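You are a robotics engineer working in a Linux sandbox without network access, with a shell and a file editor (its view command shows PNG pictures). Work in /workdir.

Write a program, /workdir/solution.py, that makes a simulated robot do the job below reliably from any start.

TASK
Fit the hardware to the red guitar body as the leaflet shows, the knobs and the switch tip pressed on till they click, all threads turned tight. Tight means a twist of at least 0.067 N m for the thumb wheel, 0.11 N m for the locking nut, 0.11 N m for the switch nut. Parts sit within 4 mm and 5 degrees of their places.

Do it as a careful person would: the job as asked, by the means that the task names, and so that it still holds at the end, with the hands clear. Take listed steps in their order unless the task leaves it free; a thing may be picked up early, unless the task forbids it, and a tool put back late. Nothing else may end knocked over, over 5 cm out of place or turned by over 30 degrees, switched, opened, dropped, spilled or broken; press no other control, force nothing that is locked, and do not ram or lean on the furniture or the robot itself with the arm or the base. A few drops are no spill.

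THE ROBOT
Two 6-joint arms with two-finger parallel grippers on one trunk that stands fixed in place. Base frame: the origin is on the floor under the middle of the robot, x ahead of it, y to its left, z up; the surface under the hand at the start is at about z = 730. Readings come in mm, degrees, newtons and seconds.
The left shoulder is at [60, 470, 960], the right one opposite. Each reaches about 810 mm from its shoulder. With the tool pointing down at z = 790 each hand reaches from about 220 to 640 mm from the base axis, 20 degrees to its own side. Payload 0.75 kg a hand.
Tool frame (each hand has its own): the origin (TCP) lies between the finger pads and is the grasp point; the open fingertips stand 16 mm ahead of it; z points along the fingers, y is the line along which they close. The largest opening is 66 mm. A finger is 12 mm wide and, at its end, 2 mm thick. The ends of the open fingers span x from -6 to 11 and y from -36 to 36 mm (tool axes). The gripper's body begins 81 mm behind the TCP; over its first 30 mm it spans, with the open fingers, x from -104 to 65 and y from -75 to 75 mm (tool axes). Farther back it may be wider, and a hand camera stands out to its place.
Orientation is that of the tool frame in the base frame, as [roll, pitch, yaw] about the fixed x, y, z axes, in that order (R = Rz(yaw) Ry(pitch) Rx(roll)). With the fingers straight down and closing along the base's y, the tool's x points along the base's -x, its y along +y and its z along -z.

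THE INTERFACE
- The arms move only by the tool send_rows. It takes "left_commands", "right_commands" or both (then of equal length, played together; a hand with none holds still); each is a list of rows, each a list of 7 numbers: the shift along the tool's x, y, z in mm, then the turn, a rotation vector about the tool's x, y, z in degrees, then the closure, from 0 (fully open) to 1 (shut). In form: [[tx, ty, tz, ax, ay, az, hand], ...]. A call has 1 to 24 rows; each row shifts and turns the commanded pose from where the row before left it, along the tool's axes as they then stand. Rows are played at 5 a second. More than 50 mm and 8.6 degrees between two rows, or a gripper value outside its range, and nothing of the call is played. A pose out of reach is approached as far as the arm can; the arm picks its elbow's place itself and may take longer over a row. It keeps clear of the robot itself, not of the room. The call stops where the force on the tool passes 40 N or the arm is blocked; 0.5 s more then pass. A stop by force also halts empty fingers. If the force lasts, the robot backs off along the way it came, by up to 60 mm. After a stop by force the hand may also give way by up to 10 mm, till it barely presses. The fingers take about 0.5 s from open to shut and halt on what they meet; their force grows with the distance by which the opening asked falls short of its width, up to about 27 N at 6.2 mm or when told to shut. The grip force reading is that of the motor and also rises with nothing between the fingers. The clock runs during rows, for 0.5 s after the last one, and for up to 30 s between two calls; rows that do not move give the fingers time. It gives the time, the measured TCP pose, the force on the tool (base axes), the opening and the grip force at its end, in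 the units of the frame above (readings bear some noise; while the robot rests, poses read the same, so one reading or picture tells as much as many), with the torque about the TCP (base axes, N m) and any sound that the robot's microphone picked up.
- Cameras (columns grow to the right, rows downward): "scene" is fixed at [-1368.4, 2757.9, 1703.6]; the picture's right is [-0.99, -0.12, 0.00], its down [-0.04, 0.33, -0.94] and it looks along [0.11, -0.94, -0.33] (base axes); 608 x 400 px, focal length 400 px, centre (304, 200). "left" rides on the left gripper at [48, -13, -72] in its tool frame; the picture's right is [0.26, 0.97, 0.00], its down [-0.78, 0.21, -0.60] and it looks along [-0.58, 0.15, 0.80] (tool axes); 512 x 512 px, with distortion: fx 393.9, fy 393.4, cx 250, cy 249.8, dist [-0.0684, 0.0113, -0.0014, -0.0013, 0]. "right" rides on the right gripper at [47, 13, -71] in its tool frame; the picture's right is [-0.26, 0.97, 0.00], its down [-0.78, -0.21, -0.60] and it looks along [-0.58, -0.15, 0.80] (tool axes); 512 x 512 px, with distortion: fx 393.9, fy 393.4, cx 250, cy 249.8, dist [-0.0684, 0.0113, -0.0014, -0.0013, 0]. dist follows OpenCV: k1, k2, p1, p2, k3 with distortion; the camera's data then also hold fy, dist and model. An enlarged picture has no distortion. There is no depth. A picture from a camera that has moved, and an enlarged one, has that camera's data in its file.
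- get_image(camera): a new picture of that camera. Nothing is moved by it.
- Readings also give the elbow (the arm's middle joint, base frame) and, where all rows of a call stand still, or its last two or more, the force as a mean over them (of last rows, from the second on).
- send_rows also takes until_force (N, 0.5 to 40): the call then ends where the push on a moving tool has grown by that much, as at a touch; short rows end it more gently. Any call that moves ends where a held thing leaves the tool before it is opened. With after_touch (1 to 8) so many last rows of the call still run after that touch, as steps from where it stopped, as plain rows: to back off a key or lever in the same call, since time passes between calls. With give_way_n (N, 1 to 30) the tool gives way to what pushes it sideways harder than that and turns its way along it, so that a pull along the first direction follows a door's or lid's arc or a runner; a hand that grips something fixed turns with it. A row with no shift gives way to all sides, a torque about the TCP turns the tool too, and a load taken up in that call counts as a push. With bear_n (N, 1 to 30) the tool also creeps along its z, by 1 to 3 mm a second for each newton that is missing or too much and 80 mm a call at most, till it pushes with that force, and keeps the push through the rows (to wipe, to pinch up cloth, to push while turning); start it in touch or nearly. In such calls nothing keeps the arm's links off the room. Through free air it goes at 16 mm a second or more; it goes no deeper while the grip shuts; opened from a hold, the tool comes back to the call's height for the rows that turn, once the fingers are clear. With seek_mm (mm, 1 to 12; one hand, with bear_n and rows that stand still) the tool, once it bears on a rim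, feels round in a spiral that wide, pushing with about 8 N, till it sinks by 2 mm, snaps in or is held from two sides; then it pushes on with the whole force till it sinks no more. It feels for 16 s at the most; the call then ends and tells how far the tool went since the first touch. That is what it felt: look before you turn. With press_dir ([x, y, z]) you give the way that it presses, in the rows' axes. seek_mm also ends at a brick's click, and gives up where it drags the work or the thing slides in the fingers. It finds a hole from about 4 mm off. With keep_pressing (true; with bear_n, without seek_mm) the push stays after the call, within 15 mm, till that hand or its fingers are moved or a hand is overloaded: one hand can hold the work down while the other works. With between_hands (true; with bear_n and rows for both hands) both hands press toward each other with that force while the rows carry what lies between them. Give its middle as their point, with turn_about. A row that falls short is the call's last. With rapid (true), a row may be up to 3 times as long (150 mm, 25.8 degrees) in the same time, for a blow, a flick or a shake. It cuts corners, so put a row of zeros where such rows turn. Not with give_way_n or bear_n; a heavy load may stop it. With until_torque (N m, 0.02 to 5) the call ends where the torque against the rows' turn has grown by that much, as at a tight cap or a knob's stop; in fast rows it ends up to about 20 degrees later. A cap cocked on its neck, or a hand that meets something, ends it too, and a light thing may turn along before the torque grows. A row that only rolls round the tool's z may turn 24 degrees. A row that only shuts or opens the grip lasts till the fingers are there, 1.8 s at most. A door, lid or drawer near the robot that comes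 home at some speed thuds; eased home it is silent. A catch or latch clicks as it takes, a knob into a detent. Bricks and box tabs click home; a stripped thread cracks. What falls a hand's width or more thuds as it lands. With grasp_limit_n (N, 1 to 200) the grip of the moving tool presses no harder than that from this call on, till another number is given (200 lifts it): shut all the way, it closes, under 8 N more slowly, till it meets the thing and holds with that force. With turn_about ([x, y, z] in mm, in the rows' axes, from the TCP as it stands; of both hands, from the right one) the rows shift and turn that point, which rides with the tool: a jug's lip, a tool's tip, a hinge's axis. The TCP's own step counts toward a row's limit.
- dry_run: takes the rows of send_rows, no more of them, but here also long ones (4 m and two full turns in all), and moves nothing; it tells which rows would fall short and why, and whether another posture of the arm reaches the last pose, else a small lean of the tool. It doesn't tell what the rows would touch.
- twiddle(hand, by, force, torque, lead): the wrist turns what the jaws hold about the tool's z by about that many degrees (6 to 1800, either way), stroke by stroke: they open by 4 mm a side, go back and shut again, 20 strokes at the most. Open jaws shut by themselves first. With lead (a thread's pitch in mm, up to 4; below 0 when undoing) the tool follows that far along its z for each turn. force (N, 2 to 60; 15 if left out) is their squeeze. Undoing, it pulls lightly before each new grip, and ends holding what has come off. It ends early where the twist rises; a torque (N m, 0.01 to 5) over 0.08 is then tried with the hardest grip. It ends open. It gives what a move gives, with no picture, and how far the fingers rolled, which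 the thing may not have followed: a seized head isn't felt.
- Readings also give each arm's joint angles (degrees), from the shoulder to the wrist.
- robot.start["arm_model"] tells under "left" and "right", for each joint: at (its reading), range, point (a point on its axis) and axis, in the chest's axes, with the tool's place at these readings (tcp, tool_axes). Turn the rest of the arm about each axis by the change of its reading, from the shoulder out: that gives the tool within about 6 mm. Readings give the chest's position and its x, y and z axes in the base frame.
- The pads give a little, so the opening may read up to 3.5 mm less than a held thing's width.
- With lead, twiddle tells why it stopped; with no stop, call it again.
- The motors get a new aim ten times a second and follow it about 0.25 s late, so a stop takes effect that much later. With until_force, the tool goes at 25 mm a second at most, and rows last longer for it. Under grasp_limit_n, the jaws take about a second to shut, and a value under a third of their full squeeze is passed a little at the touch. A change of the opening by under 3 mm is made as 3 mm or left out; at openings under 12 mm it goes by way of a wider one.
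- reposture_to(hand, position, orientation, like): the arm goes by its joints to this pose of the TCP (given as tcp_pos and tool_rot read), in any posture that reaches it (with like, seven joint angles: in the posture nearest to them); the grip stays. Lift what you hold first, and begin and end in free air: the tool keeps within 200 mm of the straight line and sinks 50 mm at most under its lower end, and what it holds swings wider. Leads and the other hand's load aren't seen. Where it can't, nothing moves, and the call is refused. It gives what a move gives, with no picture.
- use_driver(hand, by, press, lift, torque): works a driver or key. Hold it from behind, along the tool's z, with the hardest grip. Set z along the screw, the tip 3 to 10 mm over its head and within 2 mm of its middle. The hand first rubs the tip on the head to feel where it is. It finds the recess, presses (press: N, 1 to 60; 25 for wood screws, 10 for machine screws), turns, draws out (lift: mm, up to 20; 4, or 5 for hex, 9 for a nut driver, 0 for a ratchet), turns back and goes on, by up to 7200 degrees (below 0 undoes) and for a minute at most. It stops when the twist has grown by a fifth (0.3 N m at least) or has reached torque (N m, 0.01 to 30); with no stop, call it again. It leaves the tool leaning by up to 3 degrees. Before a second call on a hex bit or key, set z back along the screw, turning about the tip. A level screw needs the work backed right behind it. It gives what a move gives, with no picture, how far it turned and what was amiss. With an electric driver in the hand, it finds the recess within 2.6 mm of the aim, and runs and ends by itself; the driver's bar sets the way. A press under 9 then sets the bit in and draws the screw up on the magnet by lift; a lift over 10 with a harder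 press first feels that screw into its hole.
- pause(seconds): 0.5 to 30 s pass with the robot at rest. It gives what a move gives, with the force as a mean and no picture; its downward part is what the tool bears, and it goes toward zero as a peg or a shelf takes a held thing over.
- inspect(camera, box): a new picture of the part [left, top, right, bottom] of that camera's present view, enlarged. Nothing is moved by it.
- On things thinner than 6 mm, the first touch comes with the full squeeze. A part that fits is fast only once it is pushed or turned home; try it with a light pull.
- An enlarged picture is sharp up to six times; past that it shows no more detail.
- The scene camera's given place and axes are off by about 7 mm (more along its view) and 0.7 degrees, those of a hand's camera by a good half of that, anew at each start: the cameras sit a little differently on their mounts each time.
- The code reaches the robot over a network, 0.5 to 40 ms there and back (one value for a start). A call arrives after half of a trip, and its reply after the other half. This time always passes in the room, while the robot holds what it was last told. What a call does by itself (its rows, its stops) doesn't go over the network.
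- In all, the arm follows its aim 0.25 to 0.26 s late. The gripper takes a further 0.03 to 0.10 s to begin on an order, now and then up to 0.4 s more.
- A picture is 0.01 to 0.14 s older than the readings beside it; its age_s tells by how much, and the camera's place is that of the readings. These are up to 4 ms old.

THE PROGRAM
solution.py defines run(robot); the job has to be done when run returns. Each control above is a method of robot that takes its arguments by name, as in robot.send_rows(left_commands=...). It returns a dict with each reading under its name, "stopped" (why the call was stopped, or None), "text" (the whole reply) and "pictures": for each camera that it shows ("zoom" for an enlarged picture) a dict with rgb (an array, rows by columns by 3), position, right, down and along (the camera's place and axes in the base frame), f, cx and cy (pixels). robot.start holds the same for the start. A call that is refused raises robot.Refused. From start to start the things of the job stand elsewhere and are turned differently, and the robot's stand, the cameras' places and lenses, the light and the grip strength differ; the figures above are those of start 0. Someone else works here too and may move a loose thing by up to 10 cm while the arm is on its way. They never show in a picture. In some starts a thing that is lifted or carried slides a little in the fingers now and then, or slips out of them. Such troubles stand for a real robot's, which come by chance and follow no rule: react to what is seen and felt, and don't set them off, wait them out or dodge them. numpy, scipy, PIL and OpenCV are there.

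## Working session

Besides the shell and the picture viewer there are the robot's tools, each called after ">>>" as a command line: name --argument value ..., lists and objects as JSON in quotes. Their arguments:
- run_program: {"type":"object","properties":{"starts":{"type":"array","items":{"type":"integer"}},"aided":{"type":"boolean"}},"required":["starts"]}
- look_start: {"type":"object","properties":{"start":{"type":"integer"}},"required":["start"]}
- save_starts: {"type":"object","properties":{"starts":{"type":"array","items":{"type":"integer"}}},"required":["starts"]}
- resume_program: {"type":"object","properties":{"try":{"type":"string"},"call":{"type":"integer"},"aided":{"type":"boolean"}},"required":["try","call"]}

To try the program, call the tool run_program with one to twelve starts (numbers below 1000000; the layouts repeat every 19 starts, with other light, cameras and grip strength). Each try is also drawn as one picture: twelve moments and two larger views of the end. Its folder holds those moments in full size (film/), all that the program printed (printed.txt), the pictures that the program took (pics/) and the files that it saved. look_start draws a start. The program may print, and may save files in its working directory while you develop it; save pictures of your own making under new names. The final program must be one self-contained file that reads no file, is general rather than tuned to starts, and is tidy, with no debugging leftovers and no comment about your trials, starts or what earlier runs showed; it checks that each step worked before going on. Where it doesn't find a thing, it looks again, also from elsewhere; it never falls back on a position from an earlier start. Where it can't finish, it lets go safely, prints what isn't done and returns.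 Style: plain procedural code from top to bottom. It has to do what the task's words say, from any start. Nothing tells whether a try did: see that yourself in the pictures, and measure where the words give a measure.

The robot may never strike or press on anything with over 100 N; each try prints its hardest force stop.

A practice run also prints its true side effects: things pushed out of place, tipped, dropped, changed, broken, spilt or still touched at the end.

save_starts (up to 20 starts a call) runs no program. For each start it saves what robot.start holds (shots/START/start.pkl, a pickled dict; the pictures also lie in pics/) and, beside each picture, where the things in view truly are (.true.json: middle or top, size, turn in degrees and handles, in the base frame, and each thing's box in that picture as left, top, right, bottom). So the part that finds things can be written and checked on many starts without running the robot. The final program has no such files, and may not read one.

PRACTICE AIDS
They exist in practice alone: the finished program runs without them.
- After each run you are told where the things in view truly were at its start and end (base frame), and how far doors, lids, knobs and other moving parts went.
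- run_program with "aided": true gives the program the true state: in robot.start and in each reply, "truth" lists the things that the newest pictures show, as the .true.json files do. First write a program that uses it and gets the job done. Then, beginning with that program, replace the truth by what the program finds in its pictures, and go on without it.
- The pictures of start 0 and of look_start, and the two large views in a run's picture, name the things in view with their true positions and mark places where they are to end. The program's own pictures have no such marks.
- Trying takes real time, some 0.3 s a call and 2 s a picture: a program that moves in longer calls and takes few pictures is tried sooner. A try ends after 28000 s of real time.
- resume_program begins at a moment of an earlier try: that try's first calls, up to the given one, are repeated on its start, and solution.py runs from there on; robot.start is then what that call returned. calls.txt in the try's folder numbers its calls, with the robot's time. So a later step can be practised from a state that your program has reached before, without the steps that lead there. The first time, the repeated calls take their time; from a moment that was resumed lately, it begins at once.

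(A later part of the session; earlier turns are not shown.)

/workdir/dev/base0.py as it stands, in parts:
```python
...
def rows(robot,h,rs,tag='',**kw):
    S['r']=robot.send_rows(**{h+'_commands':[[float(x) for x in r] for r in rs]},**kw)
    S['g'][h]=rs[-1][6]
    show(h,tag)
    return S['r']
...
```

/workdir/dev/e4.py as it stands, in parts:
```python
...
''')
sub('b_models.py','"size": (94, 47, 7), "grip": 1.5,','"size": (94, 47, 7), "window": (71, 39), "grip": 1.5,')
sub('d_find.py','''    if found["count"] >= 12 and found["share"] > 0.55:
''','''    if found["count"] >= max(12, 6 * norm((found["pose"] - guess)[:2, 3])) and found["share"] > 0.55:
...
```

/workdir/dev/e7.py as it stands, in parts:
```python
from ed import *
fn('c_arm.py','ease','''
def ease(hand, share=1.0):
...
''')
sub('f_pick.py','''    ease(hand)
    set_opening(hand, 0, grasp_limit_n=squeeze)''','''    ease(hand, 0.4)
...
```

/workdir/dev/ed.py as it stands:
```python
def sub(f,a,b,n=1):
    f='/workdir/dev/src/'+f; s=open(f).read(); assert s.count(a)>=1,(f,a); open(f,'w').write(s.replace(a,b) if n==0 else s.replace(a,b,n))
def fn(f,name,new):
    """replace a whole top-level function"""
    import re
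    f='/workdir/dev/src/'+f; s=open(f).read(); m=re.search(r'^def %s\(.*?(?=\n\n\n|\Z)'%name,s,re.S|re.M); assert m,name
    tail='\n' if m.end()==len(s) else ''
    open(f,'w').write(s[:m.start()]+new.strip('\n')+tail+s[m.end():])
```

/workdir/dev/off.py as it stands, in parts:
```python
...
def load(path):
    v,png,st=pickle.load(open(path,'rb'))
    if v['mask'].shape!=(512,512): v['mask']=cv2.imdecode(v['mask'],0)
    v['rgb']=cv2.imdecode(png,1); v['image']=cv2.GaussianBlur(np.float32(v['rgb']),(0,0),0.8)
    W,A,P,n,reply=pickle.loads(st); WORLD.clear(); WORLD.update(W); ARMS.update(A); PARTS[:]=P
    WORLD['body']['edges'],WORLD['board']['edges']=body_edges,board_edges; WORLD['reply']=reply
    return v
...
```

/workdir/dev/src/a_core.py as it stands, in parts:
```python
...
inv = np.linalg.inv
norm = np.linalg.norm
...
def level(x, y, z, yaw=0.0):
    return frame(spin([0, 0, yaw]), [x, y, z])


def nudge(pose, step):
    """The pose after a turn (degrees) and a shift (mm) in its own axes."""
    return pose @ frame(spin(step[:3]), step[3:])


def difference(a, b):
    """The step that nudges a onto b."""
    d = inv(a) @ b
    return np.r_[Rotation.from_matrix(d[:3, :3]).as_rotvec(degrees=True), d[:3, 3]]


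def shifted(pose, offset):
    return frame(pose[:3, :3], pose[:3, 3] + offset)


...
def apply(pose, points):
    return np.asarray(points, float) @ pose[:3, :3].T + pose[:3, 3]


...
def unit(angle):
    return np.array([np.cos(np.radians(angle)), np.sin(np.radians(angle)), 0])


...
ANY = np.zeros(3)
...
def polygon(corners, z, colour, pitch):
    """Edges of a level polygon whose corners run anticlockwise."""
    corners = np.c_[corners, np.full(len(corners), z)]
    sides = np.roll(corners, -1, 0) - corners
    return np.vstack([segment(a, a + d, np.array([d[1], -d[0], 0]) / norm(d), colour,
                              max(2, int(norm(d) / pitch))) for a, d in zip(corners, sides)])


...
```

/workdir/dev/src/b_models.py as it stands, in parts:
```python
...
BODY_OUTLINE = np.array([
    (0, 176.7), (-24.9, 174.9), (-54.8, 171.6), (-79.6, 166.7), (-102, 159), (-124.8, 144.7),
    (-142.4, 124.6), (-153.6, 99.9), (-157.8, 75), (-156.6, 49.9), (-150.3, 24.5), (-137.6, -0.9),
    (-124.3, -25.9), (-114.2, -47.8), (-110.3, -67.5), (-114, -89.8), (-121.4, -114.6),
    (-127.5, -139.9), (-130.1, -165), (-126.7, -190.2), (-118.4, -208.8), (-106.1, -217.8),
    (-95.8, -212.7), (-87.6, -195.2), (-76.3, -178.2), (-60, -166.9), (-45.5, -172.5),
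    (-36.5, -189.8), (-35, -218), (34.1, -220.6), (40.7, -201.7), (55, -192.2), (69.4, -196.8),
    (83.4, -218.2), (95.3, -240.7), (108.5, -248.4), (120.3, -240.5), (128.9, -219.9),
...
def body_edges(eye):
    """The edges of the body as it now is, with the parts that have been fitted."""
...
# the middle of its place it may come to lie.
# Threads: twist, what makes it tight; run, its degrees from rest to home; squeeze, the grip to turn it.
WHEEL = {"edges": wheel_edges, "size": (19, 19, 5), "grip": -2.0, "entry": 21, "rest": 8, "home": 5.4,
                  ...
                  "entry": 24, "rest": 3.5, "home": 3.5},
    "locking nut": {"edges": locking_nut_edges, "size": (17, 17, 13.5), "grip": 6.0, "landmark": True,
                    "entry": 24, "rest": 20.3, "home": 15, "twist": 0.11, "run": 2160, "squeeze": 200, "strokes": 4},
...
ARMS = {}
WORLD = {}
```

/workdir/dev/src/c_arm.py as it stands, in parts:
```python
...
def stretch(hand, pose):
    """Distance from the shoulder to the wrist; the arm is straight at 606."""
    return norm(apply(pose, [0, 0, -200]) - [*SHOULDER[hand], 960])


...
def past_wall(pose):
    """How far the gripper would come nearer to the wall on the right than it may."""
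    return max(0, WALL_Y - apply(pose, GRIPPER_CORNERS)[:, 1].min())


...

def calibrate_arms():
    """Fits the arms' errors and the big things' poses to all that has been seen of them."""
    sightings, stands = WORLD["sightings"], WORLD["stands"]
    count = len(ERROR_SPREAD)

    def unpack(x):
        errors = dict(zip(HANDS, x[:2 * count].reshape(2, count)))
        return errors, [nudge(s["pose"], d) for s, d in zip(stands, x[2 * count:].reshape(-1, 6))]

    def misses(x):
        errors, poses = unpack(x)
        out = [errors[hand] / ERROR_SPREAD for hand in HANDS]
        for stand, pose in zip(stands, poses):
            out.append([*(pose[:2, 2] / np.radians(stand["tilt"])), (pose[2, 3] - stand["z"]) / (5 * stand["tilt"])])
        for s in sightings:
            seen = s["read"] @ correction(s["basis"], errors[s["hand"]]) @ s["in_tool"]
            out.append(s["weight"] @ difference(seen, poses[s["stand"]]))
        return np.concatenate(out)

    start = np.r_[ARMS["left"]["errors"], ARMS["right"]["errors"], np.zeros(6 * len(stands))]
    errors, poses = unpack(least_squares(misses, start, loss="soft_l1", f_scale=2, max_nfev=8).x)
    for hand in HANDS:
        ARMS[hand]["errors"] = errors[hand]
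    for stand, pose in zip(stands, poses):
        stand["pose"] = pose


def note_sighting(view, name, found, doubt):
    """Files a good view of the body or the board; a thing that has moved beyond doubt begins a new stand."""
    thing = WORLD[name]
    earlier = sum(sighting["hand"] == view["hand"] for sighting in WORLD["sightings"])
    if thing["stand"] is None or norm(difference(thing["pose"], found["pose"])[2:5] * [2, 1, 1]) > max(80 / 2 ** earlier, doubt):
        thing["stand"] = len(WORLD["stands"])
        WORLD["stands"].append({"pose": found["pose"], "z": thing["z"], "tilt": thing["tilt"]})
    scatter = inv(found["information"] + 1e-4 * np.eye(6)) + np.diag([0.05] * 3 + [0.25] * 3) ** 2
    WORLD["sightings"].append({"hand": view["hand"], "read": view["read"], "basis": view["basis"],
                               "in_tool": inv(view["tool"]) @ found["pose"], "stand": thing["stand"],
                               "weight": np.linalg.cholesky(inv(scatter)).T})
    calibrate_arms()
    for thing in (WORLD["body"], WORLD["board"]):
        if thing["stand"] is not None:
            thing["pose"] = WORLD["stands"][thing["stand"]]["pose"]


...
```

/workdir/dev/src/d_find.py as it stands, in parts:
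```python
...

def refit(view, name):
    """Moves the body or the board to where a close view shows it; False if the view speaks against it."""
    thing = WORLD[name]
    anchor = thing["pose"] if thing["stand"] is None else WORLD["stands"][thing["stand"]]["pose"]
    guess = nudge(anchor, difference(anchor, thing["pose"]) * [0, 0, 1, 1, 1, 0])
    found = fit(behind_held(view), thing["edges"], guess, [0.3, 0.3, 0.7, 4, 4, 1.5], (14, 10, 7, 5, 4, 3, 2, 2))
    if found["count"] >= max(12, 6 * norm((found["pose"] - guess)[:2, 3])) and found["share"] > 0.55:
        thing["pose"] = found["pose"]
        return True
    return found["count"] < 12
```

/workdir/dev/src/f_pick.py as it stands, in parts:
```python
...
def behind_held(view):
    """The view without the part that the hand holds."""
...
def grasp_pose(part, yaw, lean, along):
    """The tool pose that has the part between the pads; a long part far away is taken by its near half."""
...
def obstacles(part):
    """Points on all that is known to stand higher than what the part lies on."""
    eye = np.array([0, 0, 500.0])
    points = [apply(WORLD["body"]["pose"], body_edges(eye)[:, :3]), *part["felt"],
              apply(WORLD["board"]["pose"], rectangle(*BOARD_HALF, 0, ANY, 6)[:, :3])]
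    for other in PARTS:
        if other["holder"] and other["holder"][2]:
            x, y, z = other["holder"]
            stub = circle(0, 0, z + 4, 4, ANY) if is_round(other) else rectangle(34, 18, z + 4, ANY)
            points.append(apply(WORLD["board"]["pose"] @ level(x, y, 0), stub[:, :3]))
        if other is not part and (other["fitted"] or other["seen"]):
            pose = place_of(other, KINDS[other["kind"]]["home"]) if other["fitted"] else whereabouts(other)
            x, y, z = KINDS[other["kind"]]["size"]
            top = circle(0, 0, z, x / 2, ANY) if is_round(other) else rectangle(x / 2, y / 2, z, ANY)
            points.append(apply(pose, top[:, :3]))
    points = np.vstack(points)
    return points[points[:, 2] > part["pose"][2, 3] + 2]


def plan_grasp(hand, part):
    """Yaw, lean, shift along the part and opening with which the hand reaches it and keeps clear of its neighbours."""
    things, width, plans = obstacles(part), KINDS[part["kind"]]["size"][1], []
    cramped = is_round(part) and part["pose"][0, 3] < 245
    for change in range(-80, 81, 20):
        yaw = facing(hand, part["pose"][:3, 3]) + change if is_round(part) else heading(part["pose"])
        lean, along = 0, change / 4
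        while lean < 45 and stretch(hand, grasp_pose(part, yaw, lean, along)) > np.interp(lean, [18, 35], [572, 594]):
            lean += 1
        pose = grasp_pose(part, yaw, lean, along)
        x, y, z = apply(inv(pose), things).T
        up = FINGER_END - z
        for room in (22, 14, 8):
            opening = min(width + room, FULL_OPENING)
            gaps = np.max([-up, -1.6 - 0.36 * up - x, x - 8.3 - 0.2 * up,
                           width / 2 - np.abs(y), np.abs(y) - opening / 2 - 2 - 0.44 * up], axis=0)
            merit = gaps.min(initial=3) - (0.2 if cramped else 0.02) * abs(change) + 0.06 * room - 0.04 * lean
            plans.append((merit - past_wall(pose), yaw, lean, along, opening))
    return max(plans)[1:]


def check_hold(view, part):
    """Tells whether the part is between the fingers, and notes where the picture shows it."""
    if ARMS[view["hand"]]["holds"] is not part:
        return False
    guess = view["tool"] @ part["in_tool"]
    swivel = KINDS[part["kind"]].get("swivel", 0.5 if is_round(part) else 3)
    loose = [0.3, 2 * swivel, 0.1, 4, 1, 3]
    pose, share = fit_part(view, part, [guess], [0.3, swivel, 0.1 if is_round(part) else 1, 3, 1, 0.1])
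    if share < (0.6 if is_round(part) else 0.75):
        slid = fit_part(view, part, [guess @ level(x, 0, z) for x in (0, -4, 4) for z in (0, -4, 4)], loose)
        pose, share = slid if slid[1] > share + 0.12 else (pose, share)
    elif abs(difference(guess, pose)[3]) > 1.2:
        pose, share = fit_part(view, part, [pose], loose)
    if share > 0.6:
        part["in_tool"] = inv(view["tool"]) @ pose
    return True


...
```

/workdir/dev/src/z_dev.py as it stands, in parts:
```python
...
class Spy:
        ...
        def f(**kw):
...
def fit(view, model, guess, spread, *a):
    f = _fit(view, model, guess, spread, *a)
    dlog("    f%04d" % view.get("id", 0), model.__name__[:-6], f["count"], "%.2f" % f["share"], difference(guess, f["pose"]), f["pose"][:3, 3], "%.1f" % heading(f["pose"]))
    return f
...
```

View /workdir/pics/m1.png

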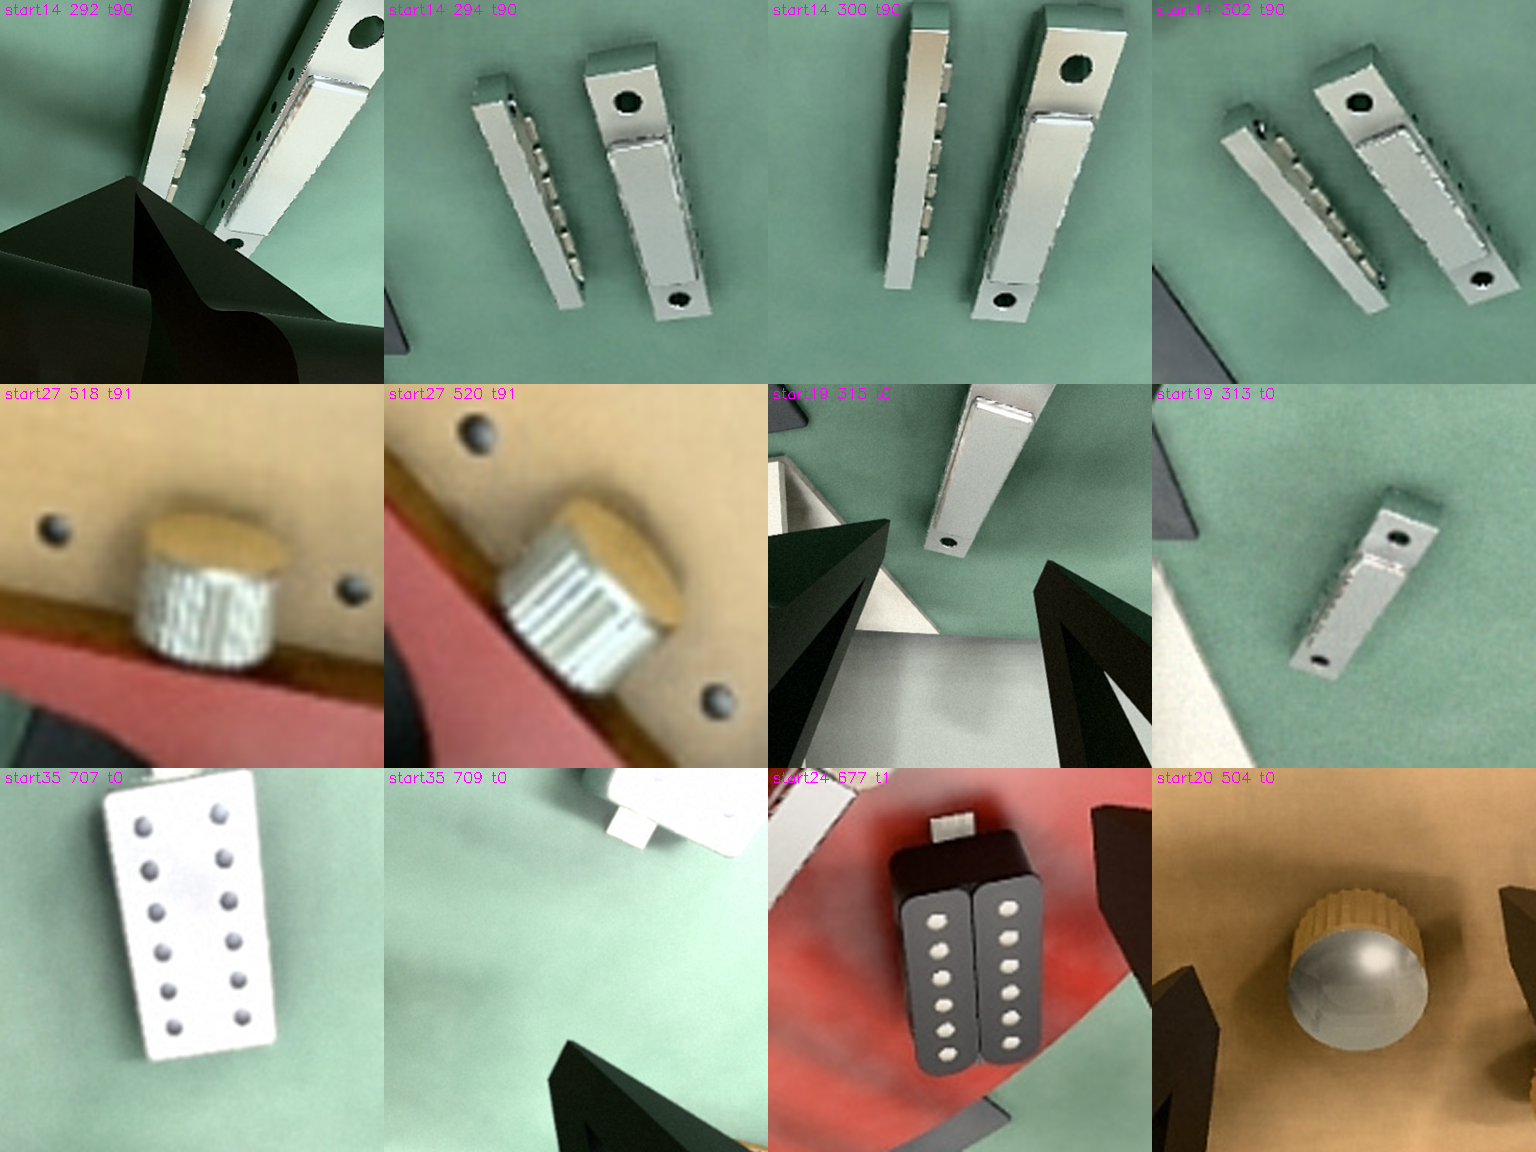

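```bash
cd /workdir/dev; cp -r src src_2; cat ed.py; cat > /tmp/e1.py <<'EOF'
import sys; sys.path.insert(0,'/workdir/dev')
from ed import *
# heel
sub('b_models.py','(-36.5, -189.8), (-35, -218), (34.1, -220.6), (40.7, -201.7),','(-36.5, -189.8), (-35, -212), (-35, -232), (35, -232), (35, -218), (40.7, -201.7),')
sub('b_models.py','''"size": (17, 17, 13.5), "grip": 6.0, "landmark": True,''','''"size": (17, 17, 13.5), "grip": 2.5, "turning": 6, "landmark": True,''')
sub('b_models.py','''squeeze, the grip to turn it.''','''squeeze, the grip to turn it;
# turning, the fingertips' height where they have to clear a neighbour.''')
sub('f_pick.py','''    eye = np.array([0, 0, 500.0])
    points = [apply(WORLD["body"]["pose"], body_edges(eye)[:, :3]), *part["felt"],''','''    body = np.vstack([body_edges(np.array([0, 0, 500.0])), polygon(BODY_OUTLINE, 0, ANY, 3)])
    points = [apply(WORLD["body"]["pose"], body[:, :3]), *part["felt"],''')
sub('f_pick.py','while lean < 45 and stretch(hand, grasp_pose(part, yaw, lean, along)) > np.interp(lean, [18, 35], [572, 594]):','while lean < 47 and stretch(hand, grasp_pose(part, yaw, lean, along)) > np.interp(lean, [18, 35], [572, 587]):')
sub('f_pick.py','''            plans.append((merit - past_wall(pose), yaw, lean, along, opening))''','''            plans.append((merit - past_wall(pose) - max(stretch(hand, pose) - 587, 0), yaw, lean, along, opening))''')
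sub('f_pick.py','pose, share = slid if slid[1] > share + 0.12 else (pose, share)','pose, share = slid if slid[1] > max(share + 0.12, 0.78) else (pose, share)')
# drift of the thing that was not sighted is kept
sub('c_arm.py','''    calibrate_arms()
    for thing in (WORLD["body"], WORLD["board"]):
        if thing["stand"] is not None:
            thing["pose"] = WORLD["stands"][thing["stand"]]["pose"]
''','''    other = WORLD["board" if name == "body" else "body"]
    before = stand_of(other)
    calibrate_arms()
    thing["pose"], other["pose"] = stand_of(thing), stand_of(other) @ inv(before) @ other["pose"]
''')
sub('c_arm.py','''def note_sighting(''','''def stand_of(thing):
    return thing["pose"] if thing["stand"] is None else WORLD["stands"][thing["stand"]]["pose"]


def note_sighting(''')
fn('d_find.py','refit','''def refit(view, name):
    """Moves the body or the board to where a close view shows it; False if the view speaks against it."""
    thing, view, fits = WORLD[name], behind_held(view), []
    guess = nudge(stand_of(thing), difference(stand_of(thing), thing["pose"]) * [0, 0, 1, 1, 1, 0])
    for x, y in ((0, 0), (5, 0), (-5, 0), (0, 5), (0, -5), (10, 0), (-10, 0), (0, 10), (0, -10)):
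        fits.append(fit(view, thing["edges"], guess @ level(x, y, 0), [0.3, 0.3, 0.7, 4, 4, 1.5], (14, 10, 7, 5, 4, 3, 2, 2)))
        if fits[0]["share"] > 0.78 or fits[0]["count"] < 40:
            break
    found = max(fits, key=lambda found: found["share"] + 0.04 * (found is fits[0]))
    if found["count"] >= max(12, 6 * norm((found["pose"] - guess)[:2, 3])) and found["share"] > 0.55:
        thing["pose"] = found["pose"]
        return True
    return found["count"] < 12
''')
EOF
python3 /tmp/e1.py; cat > t27.py <<'EOF'
from off import *
import sys,re,random
# refit: recorded first fit against the multi-start, and recovery from a displaced guess
random.seed(1); rows=[]
for d in sorted(glob.glob('../runs/053*')):
    L=open(d+'/dev.txt').read().split('\n'); seen=set(); on=False
    for l in L:
        if l.startswith('== checkpoint i0'): on=True
        m=re.match(r'\s+f(\d+) (body|board) (\d+) ([\d.]+)',l)
        if on and m and m.group(1) not in seen:
            seen.add(m.group(1)); n=int(m.group(1)); name=m.group(2); s=float(m.group(4))
            if s>0.78 and random.random()>0.15: continue
            v=load(d+'/v%04d.pkl'%n)
            if ARMS[v['hand']]['holds']: check_hold(v,ARMS[v['hand']]['holds'])
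            P=WORLD[name]['pose']; log=[]; f0=fit
            def spy(*a): r=f0(*a); log.append(r); return r
            import off; off.fit=spy
            ok=refit(v,name); Q=WORLD[name]['pose']; first=log[0]; best=[f for f in log if f['pose'] is Q]
            a=random.uniform(0,360); WORLD[name]['pose']=shifted(Q,7*unit(a)); ok2=refit(v,name); R=WORLD[name]['pose']; off.fit=f0
            tp=v['tool'][:3,3].copy(); tp[2]=Q[2,3]; loc=apply(inv(Q),tp)
            rows.append((d[8:],n,name,first['count'],first['share'],best[0]['share'] if best else 0,ok,norm((apply(first['pose'],loc)-tp)[:2]),ok2,norm((apply(R,loc)-tp)[:2])))
pickle.dump(rows,open('refit.pkl','wb'))
for name in ('body','board'):
    R=[r for r in rows if r[2]==name]; print(name,len(R),'recovered',sum(r[9]<1.5 for r in R),'wrong',sum(r[9]>=1.5 and r[8] for r in R),'refused',sum(not r[8] for r in R))
for r in rows:
    if r[7]>1 or (r[9]>=1.5 and r[8]): print(r[0][4:],r[1],r[2],r[3],'%.2f>%.2f'%(r[4],r[5]),r[6],'%.1f'%r[7],'| displaced',r[8],'%.1f'%r[9])
EOF
time python3 t27.py > /tmp/t27.txt; head -2 /tmp/t27.txt; tail -n +3 /tmp/t27.txt | grep -v "start20\|start12\|start19\|start27" | head -50; grep -c start20 /tmp/t27.txt; grep start20 /tmp/t27.txt | head -5
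```

```text
def sub(f,a,b,n=1):
    f='/workdir/dev/src/'+f; s=open(f).read(); assert s.count(a)>=1,(f,a); open(f,'w').write(s.replace(a,b) if n==0 else s.replace(a,b,n))
def fn(f,name,new):
    """replace a whole top-level function"""
    import re
    f='/workdir/dev/src/'+f; s=open(f).read(); m=re.search(r'^def %s\(.*?(?=\n\n\n|\Z)'%name,s,re.S|re.M); assert m,name
    tail='\n' if m.end()==len(s) else ''
    open(f,'w').write(s[:m.start()]+new.strip('\n')+tail+s[m.end():])
body 138 recovered 108 wrong 24 refused 6
board 51 recovered 41 wrong 4 refused 6
start18 116 board 193 0.16>0.97 True 8.1 | displaced True 0.0
start18 367 body 0 0.00>0.00 True 0.0 | displaced True 7.0
start23 415 body 102 0.96>0.96 True 0.0 | displaced True 4.9
start23 688 body 15 0.93>0.93 True 0.0 | displaced True 7.0
start23 860 body 313 0.93>0.93 True 0.0 | displaced True 10.2
start24 288 body 0 0.00>0.00 True 0.0 | displaced True 7.0
start24 365 body 0 0.00>0.00 True 0.0 | displaced True 7.0
start24 652 body 0 0.00>0.00 True 0.0 | displaced True 7.0
start24 724 body 0 0.00>0.00 True 0.0 | displaced True 7.0
start26 286 body 0 0.00>0.00 True 0.0 | displaced True 7.0
start28 345 body 0 0.00>0.00 True 0.0 | displaced True 7.0
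start32 290 body 0 0.00>0.00 True 0.0 | displaced True 7.0
start32 345 body 0 0.00>0.00 True 0.0 | displaced True 7.0
start32 611 body 0 0.00>0.00 True 0.0 | displaced True 7.0
start32 671 body 0 0.00>0.00 True 0.0 | displaced True 7.0
start32 754 body 303 0.98>0.98 True 0.0 | displaced True 10.2
start35 437 body 106 0.83>0.83 True 0.0 | displaced True 6.6
14
start20 331 body 0 0.00>0.00 True 0.0 | displaced True 7.0
start20 490 board 124 0.52>0.59 True 2.3 | displaced True 0.0
start20 510 body 227 0.60>0.85 True 5.5 | displaced True 0.0
start20 512 body 176 0.61>0.81 True 5.4 | displaced True 0.0
start20 523 body 186 0.64>0.82 True 6.7 | displaced True 0.0
real	1m23.269s
user	1m23.322s
sys	0m0.072s
```

```bash
cd /workdir/dev; wc -l src/*.py; cat src/g_fit.py
```

```text
  307 src/a_core.py
  212 src/b_models.py
  359 src/c_arm.py
   70 src/d_find.py
   91 src/e_body.py
  231 src/f_pick.py
  234 src/g_fit.py
   84 src/h_job.py
   78 src/z_dev.py
 1666 total


# ------------------------------------------------------------------ setting parts down

def place_of(part, height):
    return WORLD["body"]["pose"] @ raised(part["place"], height)


def carrying(hand, part, pose):
    """The tool pose that has the held part at the pose; a round part may face any way."""
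    if is_round(part):
        pose = pose @ level(0, 0, 0, facing(hand, pose[:3, 3]) - heading(pose))
    return pose @ inv(part["in_tool"])


def held_height(hand, part):
    return (inv(WORLD["body"]["pose"]) @ tool_pose(hand) @ part["in_tool"])[2, 3]


def push_down(hand, depth, force=6.0):
    """Goes down in short steps until the tool is held up or has come that far."""
    arm, start = ARMS[hand], tool_pose(hand)[2, 3]
    free, sent = WORLD["reply"][hand + "_wrist_force"][2], 0.0
    while True:
        step = min(2.5, max(depth - (start - tool_pose(hand)[2, 3]), 1.0))
        sent += step
        done = play({hand: line(arm["aim"], raised(arm["aim"], -step), 1.3)})
        gone, push = start - tool_pose(hand)[2, 3], WORLD["reply"][hand + "_wrist_force"][2] - free
        if not done or gone > depth - 0.5 or push > force or sent - gone > 9:
            return gone


def let_go(hand, part):
    kind = KINDS[part["kind"]]
    ease(hand)
    ARMS[hand]["holds"] = None
    set_opening(hand, kind["size"][1] + kind.get("room", 12), grasp_limit_n=200)
    rise(hand, 45)


def sees_body(hand):
    """Takes a close look past the held part; if that doesn't show the body, the other hand seeks it."""
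    view = look(hand)
    check_hold(view, ARMS[hand]["holds"])
    if refit(view, "body"):
        return True
    find_again(OTHER[hand], "body")
    park(OTHER[hand])
    return False


def put_down(hand, part, turn):
    """Lays the held part on the body's tail, turned so far from the body's x; tells whether it lies there."""
    def over(height):
        return carrying(hand, part, WORLD["body"]["pose"] @ level(*TAIL, height, turn))

    for _ in range(2):
        travel(hand, within_reach(hand, over(35)))
        if not ARMS[hand]["holds"] or sees_body(hand):
            break
    if ARMS[hand]["holds"]:
        travel(hand, over(6))
        push_down(hand, held_height(hand, part) + 0.5, 4)
    if not ARMS[hand]["holds"]:
        return False
    pose = tool_pose(hand) @ part["in_tool"]
    part["pose"] = levelled(pose, support(pose[:3, 3]))
    let_go(hand, part)
    return True


def fetch(part):
    """Tells whether the right hand has got the part.  What lies beyond its reach, the left hand lays on the body's tail."""
    hand = "right" if part["pose"][1, 3] < -100 or plan_grasp("right", part)[1] < 25 else "left"
    slanting = plan_grasp(hand, part)[1] > 15
    park(OTHER[hand])
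    if pick(hand, part):
        if hand == "right":
            return True
        part["seen"] = put_down(hand, part, -60 if slanting else 45)
    elif part["slot"]:
        find_again("right", "board")
    return False


def gone_down(hand, part):
    """Tells whether the held part is on its seat; it may have slid off beside it, or caught at one end and tipped."""
    kind, view = KINDS[part["kind"]], look(hand)
    check_hold(view, part)
    seat_pose, pose = place_of(part, kind["rest"]), view["tool"] @ part["in_tool"]
    x, y, z = (inv(seat_pose) @ pose)[:3, 3]
    if is_round(part):
        return z < (kind["entry"] - kind["rest"]) / 2 and np.hypot(x, y) < 3.5
    return z < 3 and abs(difference(seat_pose, pose)[1]) < 3.5


def seat(hand, part):
    """Sets the held part on its place; tells whether it has gone down as far as it should."""
    kind, arm, WORLD["clicks"] = KINDS[part["kind"]], ARMS[hand], 0
    travel(hand, within_reach(hand, carrying(hand, part, place_of(part, kind["entry"] + 60))))
    if arm["holds"]:
        sees_body(hand)
    for along, across in ((0, 0), (0, 0), (1, 0), (-1, 0), (0, 1), (0, -1), (2, 0), (-2, 0)):
        if not arm["holds"]:
            return False
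        travel(hand, within_reach(hand, carrying(hand, part, place_of(part, kind["entry"] + 28))))
        view = look(hand)
        if not check_hold(view, part):
            return False
        refit(view, "body")
        offset = spin([0, 0, outward(hand, view["tool"][:3, 3])]) @ [0.9 * along, 0.9 * across, 0]
        lower(hand, shifted(carrying(hand, part, place_of(part, kind["entry"] + 8)), offset))
        settle(hand, shifted(carrying(hand, part, place_of(part, kind["entry"] + 3)), offset), 0.6)
        if not arm["holds"]:
            return False
        push_down(hand, held_height(hand, part) - kind["rest"] + kind.get("beyond", 3))
        if arm["holds"] and gone_down(hand, part):
            return True
        rise(hand, 25)
    return False


# ------------------------------------------------------------------ making parts fast

def regrip(hand, part, height, angle, pad):
    """Lets go of a threaded part, turns the wrist back to the angle and takes hold again."""
    kind = KINDS[part["kind"]]
    ease(hand)
    set_opening(hand, kind["size"][1] + 11)
    roll(hand, angle - read_joints(hand)[5])
    goal = place_of(part, height + kind["grip"])
    goal = goal @ level(0, 0, 0, heading(inv(goal) @ tool_pose(hand))) @ frame(np.diag([1, -1, -1]), [-pad, 0, FINGER_END])
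    if (np.abs(difference(goal, tool_pose(hand))) > [3, 3, 3, 1.8, 2.5, 1.8]).any():
        settle(hand, goal, 1.1)
        ease(hand)
    set_opening(hand, 0, grasp_limit_n=kind["squeeze"])


def run_down(hand, part):
    """Turns the held part down its thread; tells whether it has come to the stop."""
    kind, turned, stalls = KINDS[part["kind"]], 0.0, 0
    if tool_pose(hand)[2, 2] > -0.995:
        regrip(hand, part, kind["rest"], read_joints(hand)[5], 1.0)
    while turned < kind["run"] + 900 and gripping(hand, part):
        start = read_joints(hand)[5]
        fast = np.clip(kind["run"] - 100 - turned, 0, 150 - start)
        free = (fast < 1 or roll(hand, fast, until_torque=0.1)) and roll(hand, 150 - start - fast, 9, until_torque=0.04)
        turned += max(read_joints(hand)[5] - start, 30)
        stalls = 0 if free or read_joints(hand)[5] - start > 90 else stalls + 1
        if not free and (turned > kind["run"] - 100 or stalls > 3):
            return True
        regrip(hand, part, np.interp(turned, [0, kind["run"]], [kind["rest"], kind["home"]]), -150, 1.0)
    return False


def pull_tight(hand, part):
    """Turns on until the twist asked for is felt, then a little more, so that it stays."""
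    kind = KINDS[part["kind"]]
    for _ in range(8):
        regrip(hand, part, kind["home"], -25, 2.5)
        felt = not roll(hand, 50, 3, until_torque=kind["twist"])
        if felt:
            break
    for _ in range(kind["strokes"]):
        regrip(hand, part, kind["home"], -25, 2.5)
        roll(hand, 40, 5)
    return felt


def bear_down(hand, force, depth):
    """Pushes harder and harder, until a click, that force or that depth.

    Each joint is given just its share of a push straight down: a push from the side would jam the part.
    """
    start = tool_pose(hand)[2, 3]
    for push in np.minimum(np.arange(11, force + 10, 3), force):
        if WORLD["clicks"] or start - tool_pose(hand)[2, 3] > depth:
            return
        reply, aim = WORLD["reply"], ARMS[hand]["aim"]
        excess = np.r_[reply[hand + "_moment"], np.degrees(np.subtract(reply[hand + "_wrist_force"], [0, 0, push])) / 1000]
        turn = chain(hand, read_joints(hand))[1].T @ excess / STIFFNESS
        if not play({hand: [chain(hand, joints_for(hand, aim) + np.clip(turn, -0.5, 0.5))[0]]}):
            return


def press_from_above(hand, part):
    kind = KINDS[part["kind"]]
    top = place_of(part, kind["rest"] + kind["size"][2] + 4)[:3, 3]
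    pose = pointing(top, facing(hand, top), 0, FINGER_END) @ level(-3.3, 0, 0)
    ARMS[hand]["opening"] = 0
    travel(hand, raised(pose, 10))
    settle(hand, pose, 0.8)
    bear_down(hand, 33, kind["rest"] - kind["home"] + 7)
    ease(hand)
    rise(hand, 40)


def fasten(hand, part):
    """Screws or presses the seated part home and lets go; tells whether that was felt or heard."""
    kind, fast = KINDS[part["kind"]], True
    ARMS[hand]["holds"] = None
    if "twist" in kind:
        fast = run_down(hand, part) and pull_tight(hand, part)
    if "clicks" in kind:
        bear_down(hand, 24, held_height(hand, part) - kind["home"] + 2.5)
    let_go(hand, part)
    if "clicks" in kind:
        for _ in range(2):
            if not WORLD["clicks"]:
                press_from_above(hand, part)
        fast = WORLD["clicks"] > 0
    return fast


def in_place(hand, part):
    """Tells whether a picture shows the part at home, and notes where a part with play has come to lie."""
    kind = KINDS[part["kind"]]
    ARMS[hand]["opening"] = FULL_OPENING
    for swing, distance in ((0, 170), (45, 190), (-45, 190), (0, 230)):
        point = place_of(part, kind["home"] + kind["size"][2] / 2)[:3, 3]
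        travel(hand, viewpoint(hand, point, distance, outward(hand, point) + swing - 10))
        view = look(hand)
        refit(view, "body")
        home = place_of(part, kind["home"])
        pose, share = fit_part(view, part, [home], [1.5, 1.5, 2, 2, 2, 3])
        if share > 0.55 and (np.abs(difference(home, pose)) < [4, 4, 4, 2.5, 2.5, 3.2]).all():
            pose, share = fit_part(view, part, [home], [0.1, 0.1, 2, 2, 2, 0.1])
            if share > 0.55 and "play" in kind:
                step = np.clip(difference(home, pose), -kind["play"], kind["play"]) * [0, 0, 1, 1, 1, 0]
                for other in PARTS:
                    if other["spot"] == part["spot"]:
                        other["place"] = nudge(other["place"], step)
            return True
    return False
```

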